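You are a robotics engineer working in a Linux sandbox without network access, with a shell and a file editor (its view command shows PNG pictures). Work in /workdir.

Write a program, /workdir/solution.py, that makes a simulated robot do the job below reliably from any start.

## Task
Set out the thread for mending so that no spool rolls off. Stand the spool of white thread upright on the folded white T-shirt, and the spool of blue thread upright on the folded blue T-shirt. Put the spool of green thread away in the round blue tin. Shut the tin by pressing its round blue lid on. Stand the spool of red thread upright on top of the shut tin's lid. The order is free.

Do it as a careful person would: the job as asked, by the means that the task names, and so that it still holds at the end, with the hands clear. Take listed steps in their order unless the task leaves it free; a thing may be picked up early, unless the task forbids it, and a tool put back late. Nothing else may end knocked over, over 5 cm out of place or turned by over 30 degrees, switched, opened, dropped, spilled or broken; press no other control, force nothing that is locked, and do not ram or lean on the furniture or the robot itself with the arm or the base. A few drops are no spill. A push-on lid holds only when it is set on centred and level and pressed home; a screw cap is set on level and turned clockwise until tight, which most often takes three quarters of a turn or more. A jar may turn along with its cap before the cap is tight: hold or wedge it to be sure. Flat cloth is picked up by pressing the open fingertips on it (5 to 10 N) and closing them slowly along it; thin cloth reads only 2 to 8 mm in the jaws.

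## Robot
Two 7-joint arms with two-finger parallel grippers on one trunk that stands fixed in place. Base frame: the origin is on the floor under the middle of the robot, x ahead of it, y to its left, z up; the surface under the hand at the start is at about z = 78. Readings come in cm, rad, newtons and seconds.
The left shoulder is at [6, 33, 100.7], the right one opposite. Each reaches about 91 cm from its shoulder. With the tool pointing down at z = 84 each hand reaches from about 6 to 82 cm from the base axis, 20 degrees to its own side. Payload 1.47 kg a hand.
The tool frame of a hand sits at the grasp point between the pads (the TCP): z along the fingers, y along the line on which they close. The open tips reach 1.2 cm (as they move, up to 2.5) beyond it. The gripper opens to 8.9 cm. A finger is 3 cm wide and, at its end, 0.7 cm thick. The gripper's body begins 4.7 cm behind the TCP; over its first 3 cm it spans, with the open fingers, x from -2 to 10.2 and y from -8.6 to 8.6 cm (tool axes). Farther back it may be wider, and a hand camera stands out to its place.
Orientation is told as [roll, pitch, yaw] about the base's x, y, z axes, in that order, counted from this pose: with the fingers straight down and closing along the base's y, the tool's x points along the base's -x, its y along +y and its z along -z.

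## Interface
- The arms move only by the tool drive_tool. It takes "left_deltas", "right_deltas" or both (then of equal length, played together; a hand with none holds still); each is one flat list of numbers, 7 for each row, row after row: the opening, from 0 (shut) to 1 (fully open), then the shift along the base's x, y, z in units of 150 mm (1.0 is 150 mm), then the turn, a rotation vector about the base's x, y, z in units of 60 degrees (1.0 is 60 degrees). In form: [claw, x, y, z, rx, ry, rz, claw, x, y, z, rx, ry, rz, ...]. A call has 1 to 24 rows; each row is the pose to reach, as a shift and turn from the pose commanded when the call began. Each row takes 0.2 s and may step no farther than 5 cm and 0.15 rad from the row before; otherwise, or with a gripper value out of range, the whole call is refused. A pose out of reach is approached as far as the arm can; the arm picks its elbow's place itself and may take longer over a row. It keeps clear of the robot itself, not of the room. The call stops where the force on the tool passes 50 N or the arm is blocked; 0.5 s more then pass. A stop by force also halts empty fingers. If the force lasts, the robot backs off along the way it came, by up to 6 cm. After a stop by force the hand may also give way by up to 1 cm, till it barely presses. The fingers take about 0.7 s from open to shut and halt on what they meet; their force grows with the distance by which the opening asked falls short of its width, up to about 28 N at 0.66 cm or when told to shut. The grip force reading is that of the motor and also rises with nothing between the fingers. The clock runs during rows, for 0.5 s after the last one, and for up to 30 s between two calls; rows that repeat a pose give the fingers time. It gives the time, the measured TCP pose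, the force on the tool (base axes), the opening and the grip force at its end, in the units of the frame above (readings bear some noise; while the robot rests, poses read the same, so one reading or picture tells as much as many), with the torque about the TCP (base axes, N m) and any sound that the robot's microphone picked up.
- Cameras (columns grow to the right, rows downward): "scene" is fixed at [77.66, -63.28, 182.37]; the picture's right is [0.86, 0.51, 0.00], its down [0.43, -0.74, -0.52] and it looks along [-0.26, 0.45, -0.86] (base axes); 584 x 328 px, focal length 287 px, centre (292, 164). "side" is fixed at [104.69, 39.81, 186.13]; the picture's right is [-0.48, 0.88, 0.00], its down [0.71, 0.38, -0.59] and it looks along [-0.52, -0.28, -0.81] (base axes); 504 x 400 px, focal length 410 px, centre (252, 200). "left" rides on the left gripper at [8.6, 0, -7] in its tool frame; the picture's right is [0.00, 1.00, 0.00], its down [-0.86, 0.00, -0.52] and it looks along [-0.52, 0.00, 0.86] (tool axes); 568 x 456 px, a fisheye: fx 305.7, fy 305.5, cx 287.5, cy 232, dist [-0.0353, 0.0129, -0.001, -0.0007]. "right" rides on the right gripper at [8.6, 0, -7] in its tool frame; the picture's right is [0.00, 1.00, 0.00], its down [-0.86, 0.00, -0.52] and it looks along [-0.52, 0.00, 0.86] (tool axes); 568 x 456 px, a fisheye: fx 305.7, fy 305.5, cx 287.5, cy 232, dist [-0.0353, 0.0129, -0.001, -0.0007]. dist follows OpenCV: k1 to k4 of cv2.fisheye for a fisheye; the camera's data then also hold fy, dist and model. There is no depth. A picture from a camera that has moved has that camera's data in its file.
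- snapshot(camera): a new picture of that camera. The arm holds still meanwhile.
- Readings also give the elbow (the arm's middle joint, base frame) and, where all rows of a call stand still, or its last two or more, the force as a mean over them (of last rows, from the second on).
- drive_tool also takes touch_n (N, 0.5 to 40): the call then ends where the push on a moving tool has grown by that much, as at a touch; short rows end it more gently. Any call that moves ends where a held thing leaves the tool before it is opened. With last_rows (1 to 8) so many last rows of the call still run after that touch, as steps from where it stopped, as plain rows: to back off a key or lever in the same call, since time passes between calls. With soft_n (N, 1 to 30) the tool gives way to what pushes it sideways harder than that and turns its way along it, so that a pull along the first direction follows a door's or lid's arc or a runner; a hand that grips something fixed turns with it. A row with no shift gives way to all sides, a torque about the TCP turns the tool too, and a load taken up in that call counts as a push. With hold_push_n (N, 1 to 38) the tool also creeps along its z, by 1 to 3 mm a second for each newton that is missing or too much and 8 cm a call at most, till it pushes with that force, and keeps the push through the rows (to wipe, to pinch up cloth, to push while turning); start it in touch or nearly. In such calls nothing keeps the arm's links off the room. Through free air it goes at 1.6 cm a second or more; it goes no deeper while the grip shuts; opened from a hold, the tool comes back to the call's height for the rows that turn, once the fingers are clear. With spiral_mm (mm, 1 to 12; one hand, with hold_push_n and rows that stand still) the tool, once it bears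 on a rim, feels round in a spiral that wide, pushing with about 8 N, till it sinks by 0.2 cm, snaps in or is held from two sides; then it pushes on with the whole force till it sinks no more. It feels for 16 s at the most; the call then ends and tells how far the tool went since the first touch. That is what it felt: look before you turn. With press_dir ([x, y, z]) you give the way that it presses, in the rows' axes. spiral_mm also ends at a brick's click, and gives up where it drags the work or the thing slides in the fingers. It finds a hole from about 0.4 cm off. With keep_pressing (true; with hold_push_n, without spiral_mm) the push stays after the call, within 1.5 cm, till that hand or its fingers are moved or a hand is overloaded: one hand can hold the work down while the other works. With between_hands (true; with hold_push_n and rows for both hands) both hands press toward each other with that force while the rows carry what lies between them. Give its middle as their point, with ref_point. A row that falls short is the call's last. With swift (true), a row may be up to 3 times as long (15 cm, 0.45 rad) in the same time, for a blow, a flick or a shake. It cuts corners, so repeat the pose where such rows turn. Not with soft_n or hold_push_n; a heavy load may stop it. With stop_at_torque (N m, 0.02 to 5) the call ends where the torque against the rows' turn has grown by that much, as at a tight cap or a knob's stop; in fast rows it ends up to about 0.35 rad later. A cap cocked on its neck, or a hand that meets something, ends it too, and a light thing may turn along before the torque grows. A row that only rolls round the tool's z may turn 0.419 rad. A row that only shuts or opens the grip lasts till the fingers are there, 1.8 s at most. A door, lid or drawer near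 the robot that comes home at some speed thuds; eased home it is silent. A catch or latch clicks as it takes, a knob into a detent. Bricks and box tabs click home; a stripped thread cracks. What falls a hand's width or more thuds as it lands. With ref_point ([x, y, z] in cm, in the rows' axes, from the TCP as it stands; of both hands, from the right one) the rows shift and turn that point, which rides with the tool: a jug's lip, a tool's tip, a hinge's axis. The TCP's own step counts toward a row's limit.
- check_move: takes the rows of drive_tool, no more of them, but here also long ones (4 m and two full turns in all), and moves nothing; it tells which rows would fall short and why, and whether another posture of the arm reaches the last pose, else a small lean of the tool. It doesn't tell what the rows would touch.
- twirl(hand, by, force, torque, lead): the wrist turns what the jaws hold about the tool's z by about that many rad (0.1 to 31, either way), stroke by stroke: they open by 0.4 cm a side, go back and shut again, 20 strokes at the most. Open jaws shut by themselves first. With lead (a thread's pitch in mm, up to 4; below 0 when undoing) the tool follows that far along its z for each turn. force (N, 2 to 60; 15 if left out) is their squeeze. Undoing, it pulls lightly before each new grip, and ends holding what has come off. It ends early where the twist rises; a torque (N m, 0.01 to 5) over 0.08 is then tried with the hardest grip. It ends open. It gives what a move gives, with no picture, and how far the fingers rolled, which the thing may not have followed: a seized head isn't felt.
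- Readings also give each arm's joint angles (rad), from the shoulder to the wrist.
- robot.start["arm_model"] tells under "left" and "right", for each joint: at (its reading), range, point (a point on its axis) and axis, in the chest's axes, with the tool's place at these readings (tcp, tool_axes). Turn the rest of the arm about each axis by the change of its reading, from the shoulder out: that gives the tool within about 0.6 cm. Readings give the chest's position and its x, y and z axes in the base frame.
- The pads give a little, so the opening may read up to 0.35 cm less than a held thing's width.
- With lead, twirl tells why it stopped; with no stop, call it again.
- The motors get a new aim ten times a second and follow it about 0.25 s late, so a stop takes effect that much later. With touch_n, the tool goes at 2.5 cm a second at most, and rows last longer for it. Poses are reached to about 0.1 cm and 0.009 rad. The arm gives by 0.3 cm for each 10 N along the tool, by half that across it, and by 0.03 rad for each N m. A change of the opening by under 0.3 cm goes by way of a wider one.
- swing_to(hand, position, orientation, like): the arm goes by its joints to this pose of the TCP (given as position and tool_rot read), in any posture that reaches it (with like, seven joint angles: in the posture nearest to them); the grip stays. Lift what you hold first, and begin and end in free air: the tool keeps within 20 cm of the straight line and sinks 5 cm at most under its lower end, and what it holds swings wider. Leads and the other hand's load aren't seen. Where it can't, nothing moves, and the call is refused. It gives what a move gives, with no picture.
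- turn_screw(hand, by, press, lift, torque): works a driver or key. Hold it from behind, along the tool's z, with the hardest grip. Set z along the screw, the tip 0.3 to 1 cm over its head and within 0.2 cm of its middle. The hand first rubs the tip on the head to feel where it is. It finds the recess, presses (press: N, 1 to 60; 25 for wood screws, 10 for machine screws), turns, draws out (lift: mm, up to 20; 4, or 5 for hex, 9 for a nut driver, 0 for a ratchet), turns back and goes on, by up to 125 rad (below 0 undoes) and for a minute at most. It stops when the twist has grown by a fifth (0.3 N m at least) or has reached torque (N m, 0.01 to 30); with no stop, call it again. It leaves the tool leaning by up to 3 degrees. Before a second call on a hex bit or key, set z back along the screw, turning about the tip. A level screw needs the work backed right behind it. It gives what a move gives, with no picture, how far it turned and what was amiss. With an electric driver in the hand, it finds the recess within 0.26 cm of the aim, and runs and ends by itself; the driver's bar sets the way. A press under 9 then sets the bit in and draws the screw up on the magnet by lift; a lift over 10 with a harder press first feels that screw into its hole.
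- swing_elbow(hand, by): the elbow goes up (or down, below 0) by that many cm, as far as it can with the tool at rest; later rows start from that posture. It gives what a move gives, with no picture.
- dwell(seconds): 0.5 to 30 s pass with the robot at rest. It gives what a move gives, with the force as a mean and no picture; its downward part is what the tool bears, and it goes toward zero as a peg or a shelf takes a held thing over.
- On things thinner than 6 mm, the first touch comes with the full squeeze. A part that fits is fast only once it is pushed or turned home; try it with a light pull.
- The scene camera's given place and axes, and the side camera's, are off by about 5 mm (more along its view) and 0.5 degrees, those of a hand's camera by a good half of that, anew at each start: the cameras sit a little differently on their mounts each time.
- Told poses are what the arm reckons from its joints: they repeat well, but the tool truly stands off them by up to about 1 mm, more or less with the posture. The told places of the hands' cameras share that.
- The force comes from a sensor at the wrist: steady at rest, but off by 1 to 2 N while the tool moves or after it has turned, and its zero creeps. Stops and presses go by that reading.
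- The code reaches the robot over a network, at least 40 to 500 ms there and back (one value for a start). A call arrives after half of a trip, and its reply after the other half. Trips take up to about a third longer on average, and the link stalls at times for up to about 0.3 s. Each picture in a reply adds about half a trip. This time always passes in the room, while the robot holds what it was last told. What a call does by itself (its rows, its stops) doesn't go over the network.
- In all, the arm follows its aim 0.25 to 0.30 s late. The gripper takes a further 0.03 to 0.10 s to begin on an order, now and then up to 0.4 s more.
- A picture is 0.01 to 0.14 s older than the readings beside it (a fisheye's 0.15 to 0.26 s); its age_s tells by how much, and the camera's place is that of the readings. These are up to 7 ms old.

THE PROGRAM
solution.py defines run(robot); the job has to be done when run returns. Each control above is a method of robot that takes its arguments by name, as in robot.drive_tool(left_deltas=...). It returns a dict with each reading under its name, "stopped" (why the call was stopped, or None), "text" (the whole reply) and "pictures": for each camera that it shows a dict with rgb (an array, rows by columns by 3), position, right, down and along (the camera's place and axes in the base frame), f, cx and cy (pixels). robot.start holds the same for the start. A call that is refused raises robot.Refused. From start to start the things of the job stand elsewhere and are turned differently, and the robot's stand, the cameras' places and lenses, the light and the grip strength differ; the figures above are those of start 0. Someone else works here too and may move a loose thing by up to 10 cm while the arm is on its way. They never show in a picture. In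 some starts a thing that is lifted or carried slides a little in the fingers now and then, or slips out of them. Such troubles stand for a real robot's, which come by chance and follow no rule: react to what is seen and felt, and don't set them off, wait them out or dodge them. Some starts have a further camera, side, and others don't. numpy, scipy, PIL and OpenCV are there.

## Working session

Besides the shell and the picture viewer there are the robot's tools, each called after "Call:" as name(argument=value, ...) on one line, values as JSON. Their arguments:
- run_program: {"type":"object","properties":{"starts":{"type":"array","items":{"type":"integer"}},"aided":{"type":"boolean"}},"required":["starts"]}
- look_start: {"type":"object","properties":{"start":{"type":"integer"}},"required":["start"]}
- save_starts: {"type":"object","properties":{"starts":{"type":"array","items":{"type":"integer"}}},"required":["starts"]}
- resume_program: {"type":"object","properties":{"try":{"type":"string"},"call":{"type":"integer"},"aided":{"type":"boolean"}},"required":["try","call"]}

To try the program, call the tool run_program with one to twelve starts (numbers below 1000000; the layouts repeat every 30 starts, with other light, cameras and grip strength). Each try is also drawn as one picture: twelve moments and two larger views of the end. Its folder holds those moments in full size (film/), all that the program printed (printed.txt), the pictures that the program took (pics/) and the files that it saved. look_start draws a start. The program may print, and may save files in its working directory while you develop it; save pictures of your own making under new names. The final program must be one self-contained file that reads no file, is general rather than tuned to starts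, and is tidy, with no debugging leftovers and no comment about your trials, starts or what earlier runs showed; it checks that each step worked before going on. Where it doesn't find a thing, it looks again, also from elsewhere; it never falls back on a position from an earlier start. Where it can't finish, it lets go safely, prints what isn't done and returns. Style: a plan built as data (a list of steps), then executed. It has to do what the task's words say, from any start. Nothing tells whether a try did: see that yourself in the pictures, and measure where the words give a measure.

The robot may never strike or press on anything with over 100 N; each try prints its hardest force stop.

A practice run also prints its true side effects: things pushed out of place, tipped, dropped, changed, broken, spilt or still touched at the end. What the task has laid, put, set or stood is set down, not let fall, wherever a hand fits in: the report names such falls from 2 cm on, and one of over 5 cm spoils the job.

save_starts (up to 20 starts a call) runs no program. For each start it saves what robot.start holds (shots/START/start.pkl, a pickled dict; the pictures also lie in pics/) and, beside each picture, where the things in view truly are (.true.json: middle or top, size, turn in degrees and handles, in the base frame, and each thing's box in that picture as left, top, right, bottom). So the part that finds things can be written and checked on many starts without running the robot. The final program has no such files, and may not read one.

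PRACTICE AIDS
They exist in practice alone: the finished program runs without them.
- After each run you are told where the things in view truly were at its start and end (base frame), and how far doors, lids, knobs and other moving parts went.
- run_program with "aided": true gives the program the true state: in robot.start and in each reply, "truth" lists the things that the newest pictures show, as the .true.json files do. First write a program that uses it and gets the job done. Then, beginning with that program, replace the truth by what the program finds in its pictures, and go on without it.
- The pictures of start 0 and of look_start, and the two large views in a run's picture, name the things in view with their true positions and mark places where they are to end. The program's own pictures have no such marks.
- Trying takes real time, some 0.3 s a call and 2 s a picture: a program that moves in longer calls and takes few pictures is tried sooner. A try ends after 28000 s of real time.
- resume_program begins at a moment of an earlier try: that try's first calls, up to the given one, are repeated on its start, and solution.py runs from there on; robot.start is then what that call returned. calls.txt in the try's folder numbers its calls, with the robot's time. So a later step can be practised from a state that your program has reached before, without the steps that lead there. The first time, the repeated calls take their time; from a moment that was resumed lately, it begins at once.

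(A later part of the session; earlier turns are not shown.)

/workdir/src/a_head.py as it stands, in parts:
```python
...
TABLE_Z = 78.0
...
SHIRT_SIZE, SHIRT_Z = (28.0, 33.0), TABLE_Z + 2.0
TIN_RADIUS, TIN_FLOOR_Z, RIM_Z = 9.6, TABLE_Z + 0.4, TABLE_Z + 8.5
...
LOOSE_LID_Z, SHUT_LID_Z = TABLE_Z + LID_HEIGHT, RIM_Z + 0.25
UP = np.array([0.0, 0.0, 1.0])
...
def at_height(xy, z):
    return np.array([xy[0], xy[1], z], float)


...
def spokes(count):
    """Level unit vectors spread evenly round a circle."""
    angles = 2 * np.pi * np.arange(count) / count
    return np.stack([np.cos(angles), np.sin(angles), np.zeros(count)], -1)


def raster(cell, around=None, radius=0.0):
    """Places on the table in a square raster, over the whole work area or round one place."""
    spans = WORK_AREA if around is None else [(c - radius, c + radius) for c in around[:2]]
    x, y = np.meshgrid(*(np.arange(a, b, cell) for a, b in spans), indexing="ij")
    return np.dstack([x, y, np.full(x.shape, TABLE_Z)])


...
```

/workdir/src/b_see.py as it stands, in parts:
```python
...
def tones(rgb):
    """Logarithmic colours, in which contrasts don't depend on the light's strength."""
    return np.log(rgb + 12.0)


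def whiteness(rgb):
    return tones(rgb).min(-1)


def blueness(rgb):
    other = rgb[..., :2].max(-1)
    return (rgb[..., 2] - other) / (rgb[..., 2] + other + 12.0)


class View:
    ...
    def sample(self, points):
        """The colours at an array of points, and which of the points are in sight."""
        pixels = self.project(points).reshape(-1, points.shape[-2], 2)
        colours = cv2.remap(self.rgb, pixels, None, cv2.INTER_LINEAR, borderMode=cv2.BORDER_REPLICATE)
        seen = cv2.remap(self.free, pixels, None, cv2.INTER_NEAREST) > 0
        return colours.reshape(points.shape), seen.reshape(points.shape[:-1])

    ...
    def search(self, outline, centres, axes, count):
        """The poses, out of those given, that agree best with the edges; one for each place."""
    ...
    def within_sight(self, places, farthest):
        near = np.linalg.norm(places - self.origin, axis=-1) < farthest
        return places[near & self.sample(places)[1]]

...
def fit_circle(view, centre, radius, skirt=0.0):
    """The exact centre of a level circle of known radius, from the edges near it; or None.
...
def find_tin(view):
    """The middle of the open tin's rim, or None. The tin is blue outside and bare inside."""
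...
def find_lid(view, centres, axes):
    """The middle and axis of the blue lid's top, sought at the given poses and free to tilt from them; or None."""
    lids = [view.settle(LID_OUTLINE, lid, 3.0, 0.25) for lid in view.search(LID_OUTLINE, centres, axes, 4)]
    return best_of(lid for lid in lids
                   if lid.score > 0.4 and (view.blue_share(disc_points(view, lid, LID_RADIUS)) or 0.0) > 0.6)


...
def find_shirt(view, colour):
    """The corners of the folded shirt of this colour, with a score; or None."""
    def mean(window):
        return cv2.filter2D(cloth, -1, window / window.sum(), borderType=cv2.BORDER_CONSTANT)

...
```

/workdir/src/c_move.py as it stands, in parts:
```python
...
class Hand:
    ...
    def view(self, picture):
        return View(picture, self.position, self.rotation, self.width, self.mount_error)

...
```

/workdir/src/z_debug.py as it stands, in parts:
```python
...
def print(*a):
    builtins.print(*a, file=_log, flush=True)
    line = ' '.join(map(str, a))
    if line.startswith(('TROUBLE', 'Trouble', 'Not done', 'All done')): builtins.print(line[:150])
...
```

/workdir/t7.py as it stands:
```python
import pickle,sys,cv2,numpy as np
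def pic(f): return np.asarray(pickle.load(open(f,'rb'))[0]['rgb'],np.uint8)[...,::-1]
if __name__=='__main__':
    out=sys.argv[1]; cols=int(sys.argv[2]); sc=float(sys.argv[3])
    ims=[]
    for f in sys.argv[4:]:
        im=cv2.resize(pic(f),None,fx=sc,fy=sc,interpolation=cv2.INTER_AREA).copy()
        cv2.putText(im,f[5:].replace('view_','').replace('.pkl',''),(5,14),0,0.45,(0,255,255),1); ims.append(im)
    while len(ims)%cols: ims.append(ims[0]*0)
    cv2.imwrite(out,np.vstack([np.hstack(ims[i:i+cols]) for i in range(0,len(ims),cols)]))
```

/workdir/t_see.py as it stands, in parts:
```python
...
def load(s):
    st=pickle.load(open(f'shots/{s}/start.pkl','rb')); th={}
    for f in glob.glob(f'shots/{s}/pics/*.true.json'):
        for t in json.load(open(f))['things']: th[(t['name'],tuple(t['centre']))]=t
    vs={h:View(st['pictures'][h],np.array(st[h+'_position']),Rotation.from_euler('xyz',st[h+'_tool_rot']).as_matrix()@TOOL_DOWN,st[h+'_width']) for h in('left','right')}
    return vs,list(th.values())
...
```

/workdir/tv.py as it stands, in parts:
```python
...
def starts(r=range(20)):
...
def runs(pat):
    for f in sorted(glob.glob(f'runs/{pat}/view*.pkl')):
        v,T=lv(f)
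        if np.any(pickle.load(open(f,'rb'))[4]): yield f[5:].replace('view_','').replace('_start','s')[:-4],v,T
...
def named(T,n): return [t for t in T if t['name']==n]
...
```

View /workdir/v/a.png

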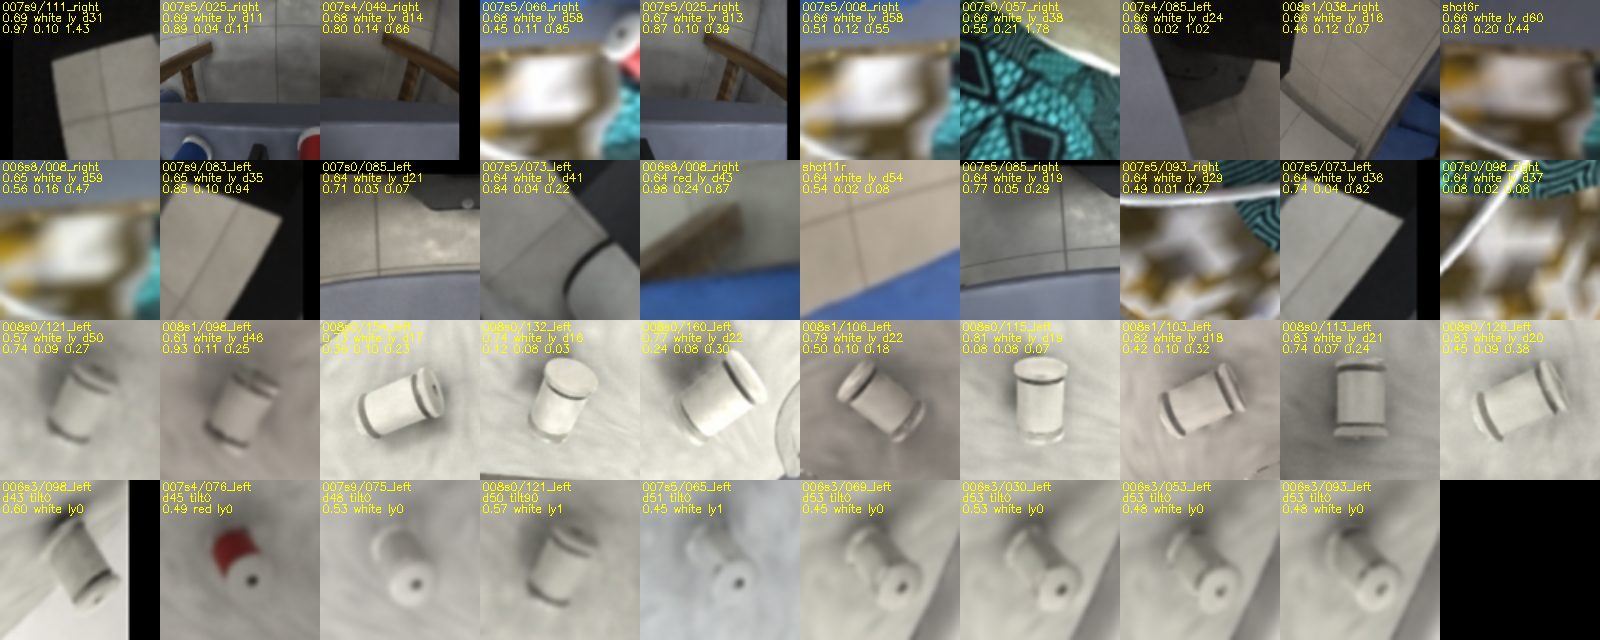

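```bash
cd /workdir && python3 - <<'E'
from tv import *
R=pickle.load(open('v/R0.pkl','rb'))+pickle.load(open('v/R1.pkl','rb'))
F=[r for r in R if 's' in r and r['feat'][0]<1 and r['feat'][1]<.25]
print('upright on lying',sorted([(round(float(r['s']),2),r['col']) for r in F if not r['lying'] and r['t'] and r['t']['tilt']>45],key=lambda x:-x[0])[:6])
print('lying on upright',sorted([(round(float(r['s']),2),r['col']) for r in F if r['lying'] and r['t'] and r['t']['tilt']<45],key=lambda x:-x[0])[:8])
print('upright FP',sorted([(round(float(r['s']),2),r['col']) for r in F if not r['lying'] and not r['t']],key=lambda x:-x[0])[:8])
print('on white FP',sorted([(round(float(r['s']),2),r['col'],r['lying'],r['f'],r['c']) for r in F if not r['t'] and r['c'][1]>28 and 80.9<r['c'][2]<82.5 and 36<r['c'][0]<62],key=lambda x:-x[0])[:8])
for r in F:
    if r['lying'] and r['t'] and r['t']['tilt']>45 and r['ray']<1 and r['d']<28 and r['s']>.7: print(r['f'][3:],r['col'][:1] if r['col'] else None,'%.2f'%r['feat'][3],r['c']-r['t']['centre'],round(np.degrees(np.arctan2(r['a'][1],r['a'][0]))),round(np.degrees(np.arcsin(r['a'][2]))),end=' | ')
E
cat > ts3.py <<'E'
from tv import *
import itertools
D=list(itertools.chain(starts(),runs('006_start[2349]')))
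D=[d for d in D if d[1].width>3.5 and (d[0][:4]=='shot' or d[1].tcp[2]>88)][int(sys.argv[1])::2]
for f,v,T in D:
    lid=named(T,'lid'); tin=named(T,'sewing tin'); out=[f,'P' if v.tcp[2]>105 else 'c']
    shut=lid and lid[0]['centre'][2]>85
    t=find_tin(v)
    if tin and not shut:
        c=at_height(tin[0]['centre'],RIM_Z); d=np.linalg.norm(c-v.origin)
        e=t and fit_circle(v,t.centre,TIN_RADIUS)
        out+=['TIN',round(d),t and round(t.score,2),t and (t.centre-c)[:2],None if e is None else e-c]
    elif t: out+=['FALSETIN',round(t.score,2),t.centre]
    fl=raster(0.5); C=np.concatenate([v.within_sight(fl+(z-TABLE_Z)*UP,70) for z in (LOOSE_LID_Z,SHUT_LID_Z)])
    l=find_lid(v,C,UP)
    if lid:
        c=np.array(lid[0]['centre']);d=np.linalg.norm(c-v.origin)
        out+=['LID',round(d),l and round(l.score,2),l and l.centre-c,l and round(np.degrees(np.arccos(l.axis[2])),1)]
    elif l: out+=['FALSELID',round(l.score,2),l.centre]
    print(*out)
E
echo; time (OMP_NUM_THREADS=1 python3 ts3.py 0 > v/o0.txt & OMP_NUM_THREADS=1 python3 ts3.py 1 > v/o1.txt; wait); cat v/o0.txt v/o1.txt | sort | sed 's/  */ /g' > v/o.txt; grep shot v/o.txt | head -14; grep 006s3 v/o.txt; grep -c . v/o.txt; grep FALSE v/o.txt
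```

```text
upright on lying [(0.64, None), (0.63, 'white'), (0.62, 'white'), (0.58, None), (0.58, None), (0.56, 'white')]
lying on upright [(0.78, 'white'), (0.77, 'white'), (0.76, 'white'), (0.76, 'white'), (0.76, None), (0.75, 'white'), (0.75, 'white'), (0.75, 'white')]
upright FP [(0.65, None), (0.61, None), (0.59, 'white'), (0.58, None), (0.58, None), (0.58, 'white'), (0.58, 'white'), (0.57, 'white')]
on white FP [(0.53, 'white', 1, '007s0/113_left', array([37.28, 46.37, 81.4 ])), (0.53, 'white', 1, '008s1/103_left', array([45.89, 49.32, 82.1 ])), (0.5, 'white', 1, '008s0/115_left', array([36.72, 50.48, 81.4 ])), (0.5, 'white', 1, '006s3/073_left', array([60.47, 45.14, 81.4 ])), (0.49, 'white', 1, '008s0/099_left', array([39.06, 30.27, 81.4 ])), (0.49, 'white', 1, '008s0/160_left', array([37.62, 61.68, 81.4 ])), (0.49, 'white', 1, '006s3/088_left', array([60.52, 45.39, 81.4 ])), (0.48, 'white', 1, '007s5/073_left', array([39.16, 38.08, 82.02]))]
s0/057_right b 0.54 [-0.18  0.09  0.2 ] -68 -6 | s0/095_right b 0.37 [-0.17 -0.03  0.2 ] -69 -5 | s4/085_left b 0.37 [-0.07  0.05  0.1 ] -36 1 | s4/094_right b 0.25 [0.09 0.01 0.1 ] 145 -1 | s5/097_right r 0.26 [-0.2   0.25  0.  ] 38 1 | s9/089_right b 0.19 [-0.08 -0.05  0.  ] -148 4 | s9/089_right r 0.22 [ 0.11  0.17 -0.3 ] -82 -15 | s9/107_right b 0.38 [ 0.01 -0.14  0.  ] 38 2 | s9/107_right r 0.46 [ 0.31 -0.17 -0.75] -82 -16 | s0/050_left g 0.36 [0.01 0.   0.  ] -148 3 | s0/073_right r 0.37 [-0.31  0.07  0.  ] -151 0 | s0/093_right r 0.38 [-0.27 -0.02  0.  ] -152 2 | s0/093_right b 0.43 [-0.27 -0.06  0.  ] -95 -3 | s0/115_left g 0.15 [-0.59  1.   -1.39] -149 1 | s0/115_left w 0.41 [-0.04  0.07  0.  ] 174 0 | s0/129_left g 0.01 [0.15 0.01 0.  ] -152 -2 | s0/129_left w 0.21 [0.01 0.02 0.  ] 175 2 | s0/140_right b 0.30 [-0.16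 -0.07  0.  ] -95 -3 | s0/146_right r 0.77 [-0.42  0.06  0.  ] -151 1 | s0/146_right b 0.21 [-0.29  0.16  0.  ] 83 4 | s0/157_left g 0.14 [0.16 0.08 0.  ] 30 2 | s0/157_left w 0.17 [0.05 0.04 0.  ] 174 -2 | s0/168_right r 0.18 [-0.04 -0.31 -0.59] 25 -7 | s0/168_right b 0.32 [-0.1  -0.08  0.  ] -95 1 | s0/174_right r 0.51 [-0.32  0.21  0.  ] -152 0 | s0/174_right b 0.64 [-0.32  0.44  0.  ] -95 1 | s1/028_left g 0.38 [-0.22 -0.12 -1.35] -156 0 | s1/050_right r 0.42 [0.01 0.25 0.  ] -153 -1 | s1/070_right r 0.46 [-0.11  0.22  0.  ] -150 -1 | s1/070_right b 0.46 [0.06 0.21 0.  ] -92 -5 | s1/092_left w 0.36 [0.15 0.   0.  ] 166 2 | s1/106_left w 0.25 [ 0.18 -0.09  0.  ] 165 0 | s1/117_right b 0.32 [0.11 0.08 0.  ] -92 -3 | s1/123_right r 0.80 [-0.08  0.19  0.  ] -151 0 | s1/123_right b 0.21 [0.23 0.36 0.  ] 83 4 | s1/134_left w 0.12 [ 0.2 -0.1  0. ] -13 2 | s1/134_left g 0.12 [-0.14  0.4  -1.65] -155 -2 | s1/145_right b 0.27 [0.2  0.14 0.  ] -95 0 | s1/145_right r 0.19 [ 0.06 -0.18 -0.51] 24 -8 | s1/151_right r 0.53 [0.09 0.14 0.  ] -151 -1 | s1/151_right b 0.66 [0.27 0.18 0.  ] -91 1 | s0/098_right b 0.40 [-0.14  0.05  0.2 ] -67 -5 | s4/081_left b 0.71 [-0.14  0.07  0.1 ] 144 1 | s4/091_right b 0.39 [0.05 0.05 0.1 ] 145 -1 | s5/093_right r 0.17 [-0.22 -0.03  0.  ] -142 0 | s9/092_right b 0.39 [-0.11 -0.13  0.  ] 37 4 | s9/111_right r 0.65 [-0.07 -0.24 -0.43] -84 -18 | s0/048_left g 0.10 [ 0.08  0.14 -1.56] 31 1 | s0/071_right r 0.19 [-0.23  0.11  0.  ] -151 4 | s0/091_right b 0.19 [-0.18  0.03  0.  ] -96 4 | s0/113_left w 0.01 [-0.08  0.11  0.  ] -7 6 | s0/126_left w 0.07 [ 0.5   0.71 -1.77] -10 7 | s0/132_left g 0.37 [0.06 0.03 0.  ] -147 2 | s0/132_left w 0.73 [0.06 0.01 0.  ] 176 -7 | s0/143_right r 0.46 [-0.31  0.1   0.  ] -152 -2 | s0/143_right b 0.37 [-0.28 -0.06  0.  ]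 -94 -1 | s0/154_left g 0.20 [ 0.11  0.25 -0.7 ] 30 10 | s0/154_left w 0.25 [-0.18 -0.11  0.  ] -5 5 | s0/160_left g 0.71 [0.12 0.1  0.  ] -150 -3 | s0/160_left w 0.21 [-0.98 -2.05 -1.47] 172 4 | s0/171_right r 0.29 [-0.26  0.12  0.  ] -152 1 | s0/171_right b 0.24 [-0.3  -0.01  0.  ] -95 2 | s1/026_left g 0.08 [ 0.36  0.23 -1.72] 26 3 | s1/048_right r 0.18 [0.03 0.23 0.  ] -151 4 | s1/068_right b 0.22 [-0.01  0.18  0.  ] -94 5 | s1/090_left w 0.08 [0.23 0.1  0.  ] -14 2 | s1/103_left w 0.15 [ 0.04 -0.12  0.  ] 164 -2 | s1/109_left g 0.33 [ 0.35 -0.04  0.  ] -150 4 | s1/109_left w 0.68 [0.18 0.02 0.  ] 167 -4 | s1/120_right b 0.46 [0.04 0.29 0.  ] -93 -6 | s1/131_left w 0.42 [ 0.   -0.05  0.  ] 165 3 | s1/131_left g 0.18 [ 0.08  0.4  -1.24] 22 9 | s1/137_left g 0.70 [0.32 0.11 0.  ] -156 -3 | s1/137_left w 0.21 [0.22 0.17 0.  ] 166 0 | s1/148_right r 0.35 [0.02 0.23 0.  ] -152 -1 | s1/148_right b 0.18 [ 0.09  0.55 -1.37] -96 -1 | 
shot0l P TIN 50 0.81 [-0.23 0.31] [-0.6 0.01 0.41] LID 63 0.71 [-0.21 -0.08 -0.18] 1.0
shot0r P TIN 53 0.65 [-0.46 -0.58] [-0.39 -0.41 0.2 ] LID 52 0.86 [-0.3 -0.19 0.03] 0.4
shot10l P TIN 42 0.74 [-0.25 -0.02] [-0.55 0.02 0.38] LID 55 0.73 [-0.57 0.64 0.67] 1.2
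shot10r P TIN 53 0.77 [-0.52 -0.32] [-0.45 -0.52 0.03] LID 54 0.88 [-0.3 -0.26 0.08] 0.5
shot11l P TIN 44 0.86 [-0.48 -0.58] [-0.56 -0.21 0.02] LID 53 0.76 [-0.64 0.08 0.4 ] 2.9
shot11r P TIN 50 0.56 [-0.41 -0.22] [-0.58 -0.4 0.3 ] LID 47 0.93 [-0.47 -0.02 0.43] 1.9
shot12l P TIN 47 0.81 [-0.7 0.33] [-0.46 0.08 -0.09] LID 60 0.71 [-0.9 0.56 0.7 ] 3.6
shot12r P TIN 51 0.64 [-0.64 -0.54] [-0.47 -0.43 0.14] LID 50 0.9 [-0.45 -0.21 0.2 ] 1.3
shot13l P TIN 39 0.72 [-0.64 0.24] [-0.71 0.4 0.38] LID 55 0.75 [-0.68 0.45 0.33] 0.9
shot13r P TIN 43 0.72 [-0.5 -0.42] [-0.45 -0.35 0.14] LID 43 0.91 [-0.44 -0.1 0.12] 1.8
shot14l P TIN 48 0.75 [-0.23 -0.41] [-0.55 -0.12 0.32] LID 59 0.79 [ 0.6 -0.94 -0.96] 1.9
shot14r P TIN 45 0.62 [-0.54 0. ] [-0.6 -0.18 -0.04] LID 45 0.89 [-0.5 -0.02 -0.06] 1.7
shot15l P TIN 37 0.85 [-0.5 0.21] [-0.45 0.04 0.18] LID 50 0.71 [-0.34 0.36 -0.11] 1.9
shot15r P TIN 54 0.78 [-0.58 -0.24] [-0.47 -0.37 -0.01] LID 53 0.87 [-0.26 -0.27 -0.03] 0.5
006s3/006_left P TIN 45 0.72 [-0.38 -0.1 ] [-0.25 0.09 -0.11] LID 59 0.83 [-0.37 0.22 -0.08] 2.2
006s3/008_right P TIN 56 0.85 [-0.54 -0.61] [-0.38 -0.41 -0.03] LID 51 0.83 [-0.72 -0.41 0.77] 2.6
006s3/012_left c TIN 22 None None None LID 40 None None None
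006s3/025_left c TIN 40 None None None LID 63 None None None
006s3/030_left P TIN 45 0.73 [-0.6 0.39] [-0.33 0.09 -0.04] LID 59 0.83 [-0.07 0.04 -0.31] 1.9
006s3/031_right P TIN 56 0.88 [-0.46 -0.18] [-0.47 -0.45 0.03] LID 51 0.84 [-0.54 -0.45 0.32] 2.3
006s3/035_right c TIN 31 None None None LID 28 None None None
006s3/048_right c TIN 48 None None None LID 33 None None None
006s3/053_left P TIN 45 0.7 [-0.37 -0.11] [-0.39 0.1 0.04] LID 59 0.84 [ 0.53 -0.86 -0.98] 3.4
006s3/054_right P TIN 56 0.87 [-0.54 -0.73] [-0.5 -0.57 0.12] LID 51 0.85 [-0.73 -0.39 0.64] 3.6
006s3/058_left c TIN 28 None None None LID 31 None None None
006s3/069_left P TIN 45 0.7 [-0.65 0.27] [-0.38 0.14 0.04] LID 59 0.83 [-0.08 -0.15 -0.42] 1.2
006s3/070_right P TIN 56 0.9 [-0.57 -0.46] [-0.43 -0.43 0.01] LID 51 0.83 [-0.72 -0.45 0.7 ] 2.7
006s3/073_left c TIN 16 0.75 [-0.25 -0.01] [-0.07 0.06 -0.08] LID 29 0.56 [-0.21 0.34 -0.16] 1.7
006s3/088_left c LID 17 0.7 [-0.38 0.02 -0. ] 0.8
006s3/093_left P FALSETIN 0.42 [ 67.34 -24.73 86.5 ] LID 45 None None None
006s3/094_right P FALSETIN 0.4 [ 67.28 -33.13 86.5 ] LID 56 0.89 [ 0.67 0.97 -0.78] 3.9
006s3/098_left c LID 25 None None None
006s3/111_left c LID 23 0.78 [-0.22 -0.07 0.01] 1.0
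119
006s3/093_left P FALSETIN 0.42 [ 67.34 -24.73 86.5 ] LID 45 None None None
006s3/094_right P FALSETIN 0.4 [ 67.28 -33.13 86.5 ] LID 56 0.89 [ 0.67 0.97 -0.78] 3.9
real	0m42.719s
user	1m20.718s
sys	0m0.651s
```

```bash
cd /workdir && grep ' P ' v/o.txt | grep None; python3 - <<'E'
import re,numpy as np
t=[];l=[]
for s in open('/workdir/v/o.txt'):
    if ' P ' not in s: continue
    m=re.search(r' TIN \d+ ([\d.]+) \[(.*?)\]',s)
    if m: t.append([float(m[1]),*map(float,m[2].split())])
    m=re.search(r' LID \d+ ([\d.]+) \[(.*?)\] ([\d.]+)',s)
    if m: l.append([float(m[1]),*map(float,m[2].split()),float(m[3])])
print(np.percentile(t,[0,50,100],axis=0).round(2).tolist()); print(np.percentile(l,[0,50,100],axis=0).round(2).tolist())
E
python3 t7.py v/a.png 3 0.9 runs/006_start3/view_093*.pkl runs/006_start3/view_098*.pkl runs/006_start3/view_073*.pkl
```

```text
006s3/093_left P FALSETIN 0.42 [ 67.34 -24.73 86.5 ] LID 45 None None None
shot6r P TIN 50 None None None LID 48 0.9 [-0.71 -0.17 0.25] 1.5
[[0.52, -0.98, -0.73], [0.76, -0.5, -0.11], [0.92, 0.35, 0.47]]
[[0.57, -1.71, -1.42, -1.57, 0.3], [0.85, -0.28, -0.11, 0.08, 1.9], [0.93, 0.96, 1.34, 0.77, 11.4]]
```

View /workdir/v/a.png

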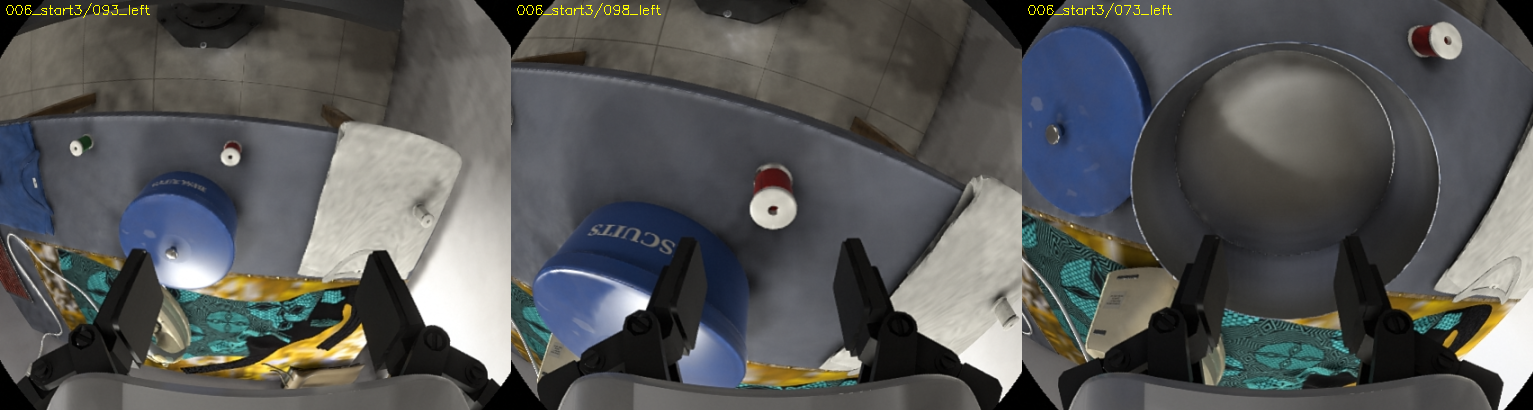

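```bash
cd /workdir && cat > ts4.py <<'E'
from tv import *
import itertools
def fs(view, colour, k=3.0, un=0.3):
    def mean(image, window):
        return cv2.filter2D(image, -1, window / window.sum(), borderType=cv2.BORDER_CONSTANT)
    places = raster(1.0) + (SHIRT_Z - TABLE_Z) * UP
    rgb, seen = view.sample(places)
    if colour == "blue":
        cloth = np.clip(blueness(rgb) / 0.08 - 1.0, 0, 1)
    else:
        white = whiteness(rgb)
        cloth = np.clip((white - np.percentile(white[seen], 40)) / 0.25 - 0.8, 0, 1)
        cloth *= tones(rgb).max(-1) - white < 0.3
    inner = np.where(seen, 1 - k * (1 - cloth), un); outer = np.where(seen, cloth, 0.3)
    half = np.array(SHIRT_SIZE) / 2
    offsets = raster(1.0, (0.5, 0.5), 25.5)[..., :2]
    best = None
    for spoke in spokes(60)[:30]:
        axes = np.array([spoke[:2], [-spoke[1], spoke[0]]])
        beyond = (np.abs(offsets @ axes.T) - half).max(-1)
        score = mean(inner, beyond < -0.5) - 0.5 * mean(outer, (beyond > 0) & (beyond < 2.0))
        centre = places.reshape(-1, 3)[score.argmax(), :2]
        if score.max() > (best[1] if best else -9):
            best = centre + (np.array([(1, 1), (-1, 1), (-1, -1), (1, -1)]) * half) @ axes, score.max()
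    return best
D=[d for d in itertools.chain(starts(),runs('006_start*')) if d[1].tcp[2]>105 and (d[0][:4]=='shot' or d[0][6:9] in('006','008'))]
for k,un in((1,.3),(3,.3),(3,.7),(5,.5)):
  for col,side in(('white',1),('blue',-1)):
    E=[];O=[]
    for f,v,T in D:
        t=[t for t in named(T,'folded t-shirt') if t['centre'][1]*side>0]; c,s=fs(v,col,k,un)
        e=np.linalg.norm(c.mean(0)-t[0]['centre'][:2]) if t else 99
        (E if v.tcp[1]*side>0 else O).append((e,s,f))
    print(k,un,col,'err',np.percentile([e[0] for e in E],[50,90,100]),'score',np.percentile([e[1] for e in E],[0,10,50]),[(round(float(e[0]),1),round(float(e[1]),2),e[2]) for e in sorted(E)[-3:]],'other view wrong max',max([round(float(o[1]),2) for o in O if o[0]>3],default=None))
E
python3 ts4.py
```

```text
1 0.3 white err [1.12 3.07 8.4 ] score [0.72 0.77 0.89] [(7.1, 0.77, 'shot16l'), (7.2, 0.72, '006s3/006_left'), (8.4, 0.74, 'shot3l')] other view wrong max 0.7
1 0.3 blue err [1.   1.46 1.75] score [0.86 0.9  0.93] [(1.6, 0.93, 'shot11r'), (1.6, 0.86, 'shot6r'), (1.7, 0.93, 'shot13r')] other view wrong max 0.76
3 0.3 white err [1.12 3.09 8.4 ] score [0.71 0.74 0.87] [(7.2, 0.71, '006s3/006_left'), (7.2, 0.73, 'shot16l'), (8.4, 0.74, 'shot3l')] other view wrong max 0.68
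3 0.3 blue err [1.   1.42 1.75] score [0.81 0.85 0.89] [(1.4, 0.85, 'shot11r'), (1.6, 0.81, 'shot6r'), (1.7, 0.87, 'shot13r')] other view wrong max 0.62
3 0.7 white err [1.12 1.34 8.4 ] score [0.75 0.76 0.9 ] [(1.3, 0.82, '006s6/006_left'), (7.2, 0.75, 'shot16l'), (8.4, 0.76, 'shot3l')] other view wrong max 0.74
3 0.7 blue err [1.   1.42 1.75] score [0.86 0.87 0.9 ] [(1.4, 0.86, 'shot11r'), (1.6, 0.86, 'shot6r'), (1.7, 0.88, 'shot13r')] other view wrong max 0.69
5 0.5 white err [1.12 3.09 8.4 ] score [0.71 0.74 0.87] [(7.2, 0.72, '006s3/006_left'), (7.2, 0.71, 'shot16l'), (8.4, 0.75, 'shot3l')] other view wrong max 0.71
5 0.5 blue err [1.   1.42 1.75] score [0.78 0.8  0.84] [(1.4, 0.78, 'shot11r'), (1.6, 0.79, 'shot6r'), (1.7, 0.81, 'shot13r')] other view wrong max 0.56
```

```bash
cd /workdir && cat > ts5.py <<'E'
from tv import *
ims=[]
for f,v,T in starts([3,16,7]):
    if f[-1]=='r': continue
    P=raster(0.25)+2*UP; rgb,seen=v.sample(P); w=whiteness(rgb)
    cloth=np.clip((w-np.percentile(w[seen],40))/0.25-0.8,0,1)*(tones(rgb).max(-1)-w<0.3)
    a=np.ascontiguousarray(rgb[...,::-1].astype(np.uint8)); b=np.dstack([np.where(seen,cloth,.3)*255]*3).astype(np.uint8)
    c,s=find_shirt(v,'white'); t=[t for t in named(T,'folded t-shirt') if t['centre'][1]>0][0]; print(t,c)
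    for im in(a,b): cv2.polylines(im,[((c-[22,-72])*4)[:,::-1].astype(np.int32)],True,(0,0,255),1)
    ims.append(np.hstack([a,b]))
cv2.imwrite('v/a.png',np.vstack(ims))
E
python3 ts5.py
```

```text
{'name': 'folded t-shirt', 'centre': [51.2, 49.6, 79.0], 'size': [28.6, 34.6, 2.0], 'yaw': -91.0, 'tilt': 0, 'foot_top_z': [78.0, 80.0], 'box': [362, 87, 555, 310]} [[34.5 72. ]
 [34.5 44. ]
 [67.5 44. ]
 [67.5 72. ]]
{'name': 'folded t-shirt', 'centre': [48.9, 48.9, 79.0], 'size': [28.6, 34.6, 2.0], 'yaw': -177.0, 'tilt': 0, 'foot_top_z': [78.0, 80.0], 'box': [363, 137, 551, 300]} [[63.  72.5]
 [35.  72.5]
 [35.  39.5]
 [63.  39.5]]
{'name': 'folded t-shirt', 'centre': [51.5, 41.0, 79.0], 'size': [28.6, 34.6, 2.0], 'yaw': 0.0, 'tilt': 0, 'foot_top_z': [78.0, 80.0], 'box': [307, 109, 531, 291]} [[66.  56.5]
 [38.  56.5]
 [38.  23.5]
 [66.  23.5]]
```

View /workdir/v/a.png

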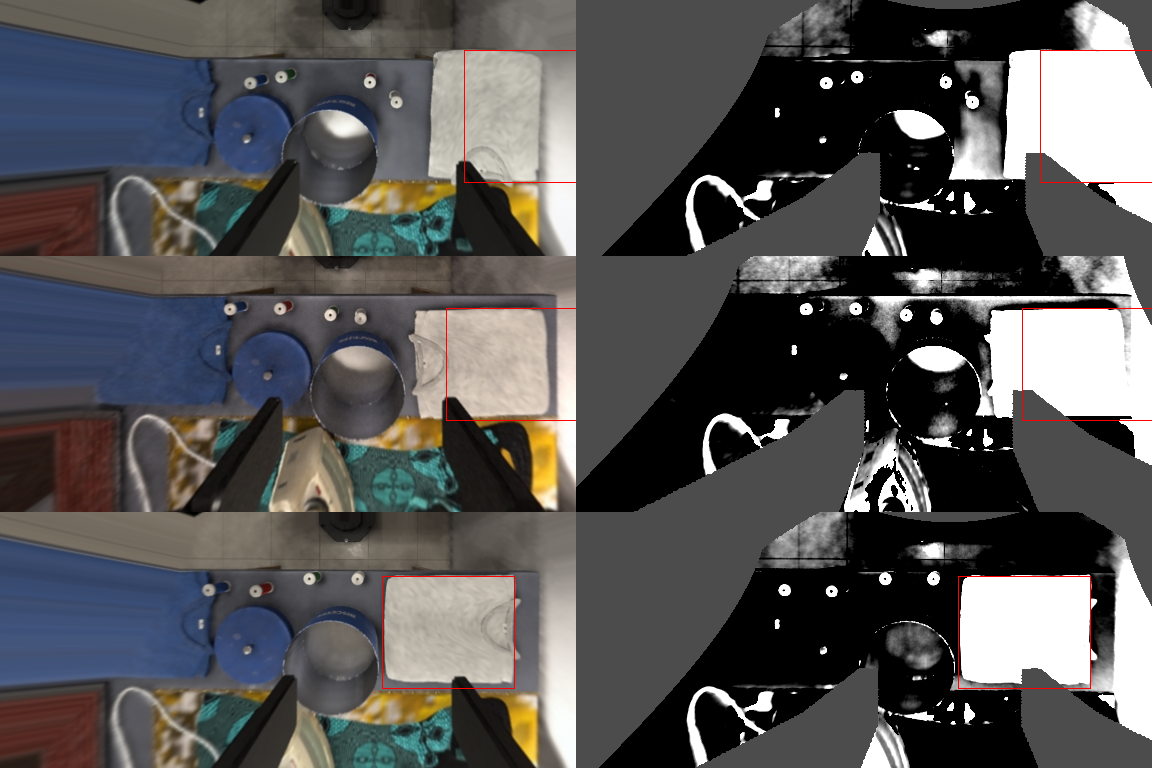

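```bash
cd /workdir && sed -i 's/cv2.filter2D(cloth, -1, window \/ window.sum(), borderType=cv2.BORDER_CONSTANT)/cv2.filter2D(cloth, -1, window \/ window.sum(), borderType=cv2.BORDER_REPLICATE)/' src/b_see.py && sed -i 's/BORDER_CONSTANT/BORDER_REPLICATE/; s/((1,.3),(3,.3),(3,.7),(5,.5))/((1,.3),(1,.6),(2,.6))/' ts4.py && python3 ts4.py; python3 - <<'E'
import pickle,cv2,numpy as np
ims=[]
for s in (0,3,7,16):
    st=pickle.load(open(f'/workdir/shots/{s}/start.pkl','rb')); p=st['pictures']['scene']
    im=cv2.resize(np.asarray(p['rgb'],np.uint8)[...,::-1],None,fx=1.35,fy=1.35,interpolation=cv2.INTER_CUBIC)
    A=np.array([p[k] for k in('right','down','along')])
    def pr(P):
        l=(np.array(P,float)-p['position'])@A.T; return tuple(int(1.35*v) for v in l[:2]/l[2]*p['f']+[p['cx'],p['cy']])
    for y,c in((70,(0,0,255)),(80,(0,255,0)),(90,(255,0,0)),(100,(0,255,255))): cv2.line(im,pr((-80,y,0)),pr((30,y,0)),c,1)
    ims.append(im)
cv2.imwrite('/workdir/v/a.png',np.vstack([np.hstack(ims[:2]),np.hstack(ims[2:])]))
E
```

```text
1 0.3 white err [1.12 1.19 4.  ] score [0.69 0.76 0.89] [(1.3, 0.8, '006s6/006_left'), (1.3, 0.79, 'shot6l'), (4.0, 0.74, 'shot3l')] other view wrong max 0.72
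1 0.3 blue err [1.   1.46 1.75] score [0.86 0.9  0.93] [(1.6, 0.93, 'shot11r'), (1.6, 0.86, 'shot6r'), (1.7, 0.93, 'shot13r')] other view wrong max 0.76
1 0.6 white err [1.12 1.19 4.  ] score [0.74 0.77 0.9 ] [(1.3, 0.84, '006s6/006_left'), (1.3, 0.82, 'shot6l'), (4.0, 0.74, 'shot3l')] other view wrong max 0.74
1 0.6 blue err [1.   1.46 1.75] score [0.9  0.92 0.94] [(1.6, 0.94, 'shot11r'), (1.6, 0.9, 'shot6r'), (1.7, 0.94, 'shot13r')] other view wrong max 0.83
2 0.6 white err [1.12 1.19 4.  ] score [0.73 0.76 0.9 ] [(1.3, 0.83, '006s6/006_left'), (1.3, 0.8, 'shot6l'), (4.0, 0.74, 'shot3l')] other view wrong max 0.73
2 0.6 blue err [1.   1.42 1.75] score [0.87 0.89 0.91] [(1.4, 0.9, 'shot11r'), (1.6, 0.87, 'shot6r'), (1.7, 0.9, 'shot13r')] other view wrong max 0.64
```

View /workdir/v/a.png

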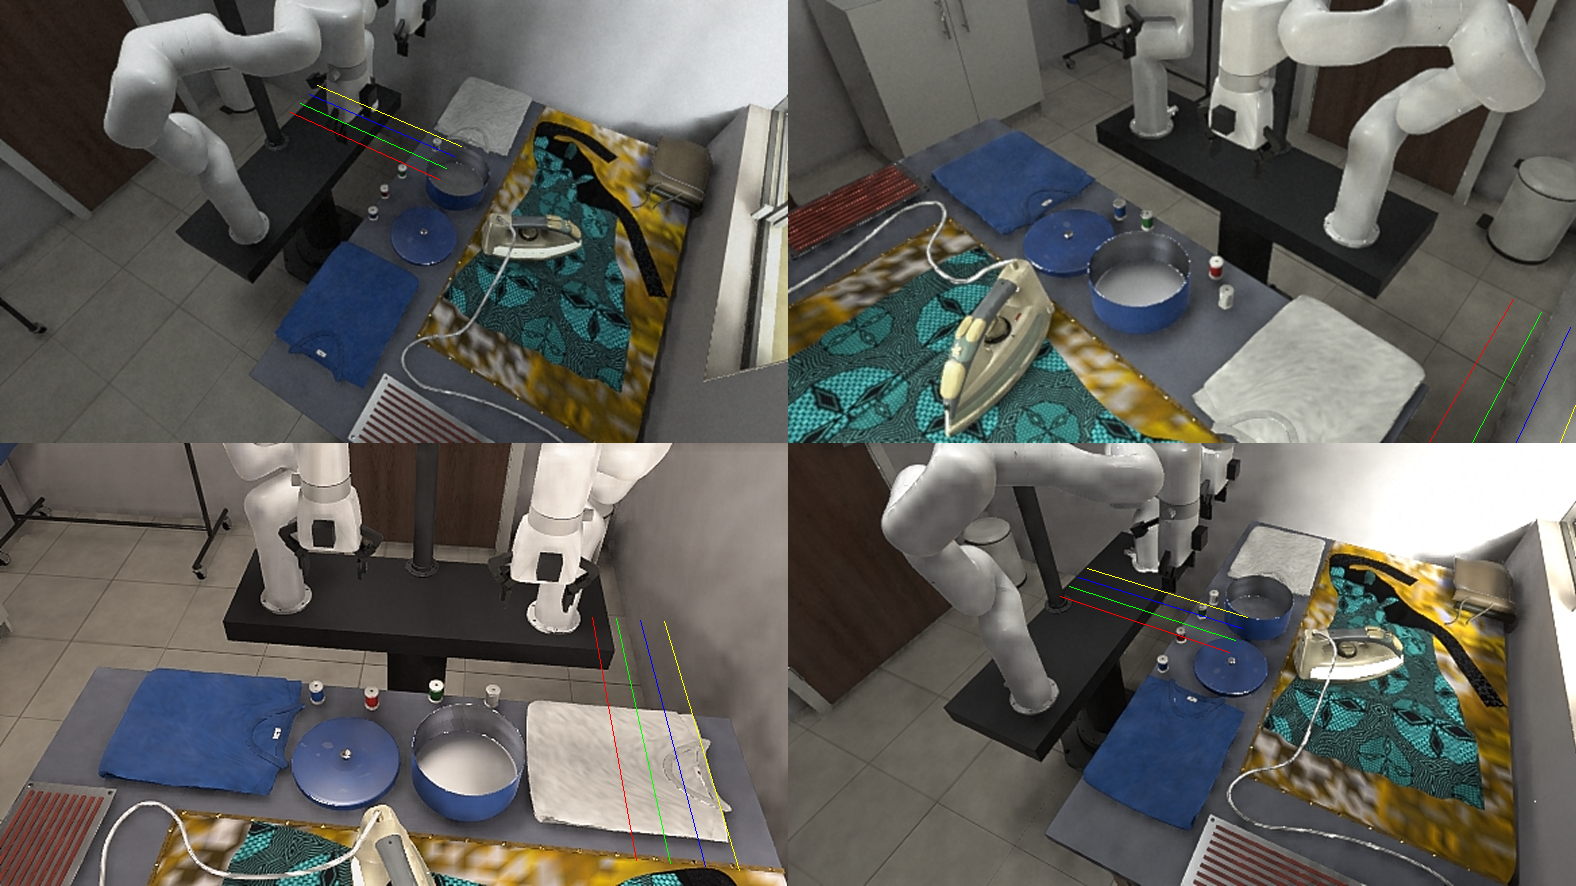

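```bash
cd /workdir && wc -l src/* && grep -n "BORDER_REPLICATE" src/b_see.py && sed -n '/^def best_of/,$p' src/b_see.py | head -5
```

```text
   79 src/a_head.py
  324 src/b_see.py
  167 src/c_move.py
  181 src/d_job.py
   49 src/x_probe.py
   57 src/z_debug.py
  857 total
99:        colours = cv2.remap(self.rgb, pixels, None, cv2.INTER_LINEAR, borderMode=cv2.BORDER_REPLICATE)
301:        return cv2.filter2D(cloth, -1, window / window.sum(), borderType=cv2.BORDER_REPLICATE)
def best_of(sightings):
    return max((s for s in sightings if s), key=lambda s: s.score, default=None)


def disc_points(view, disc, radius):
```

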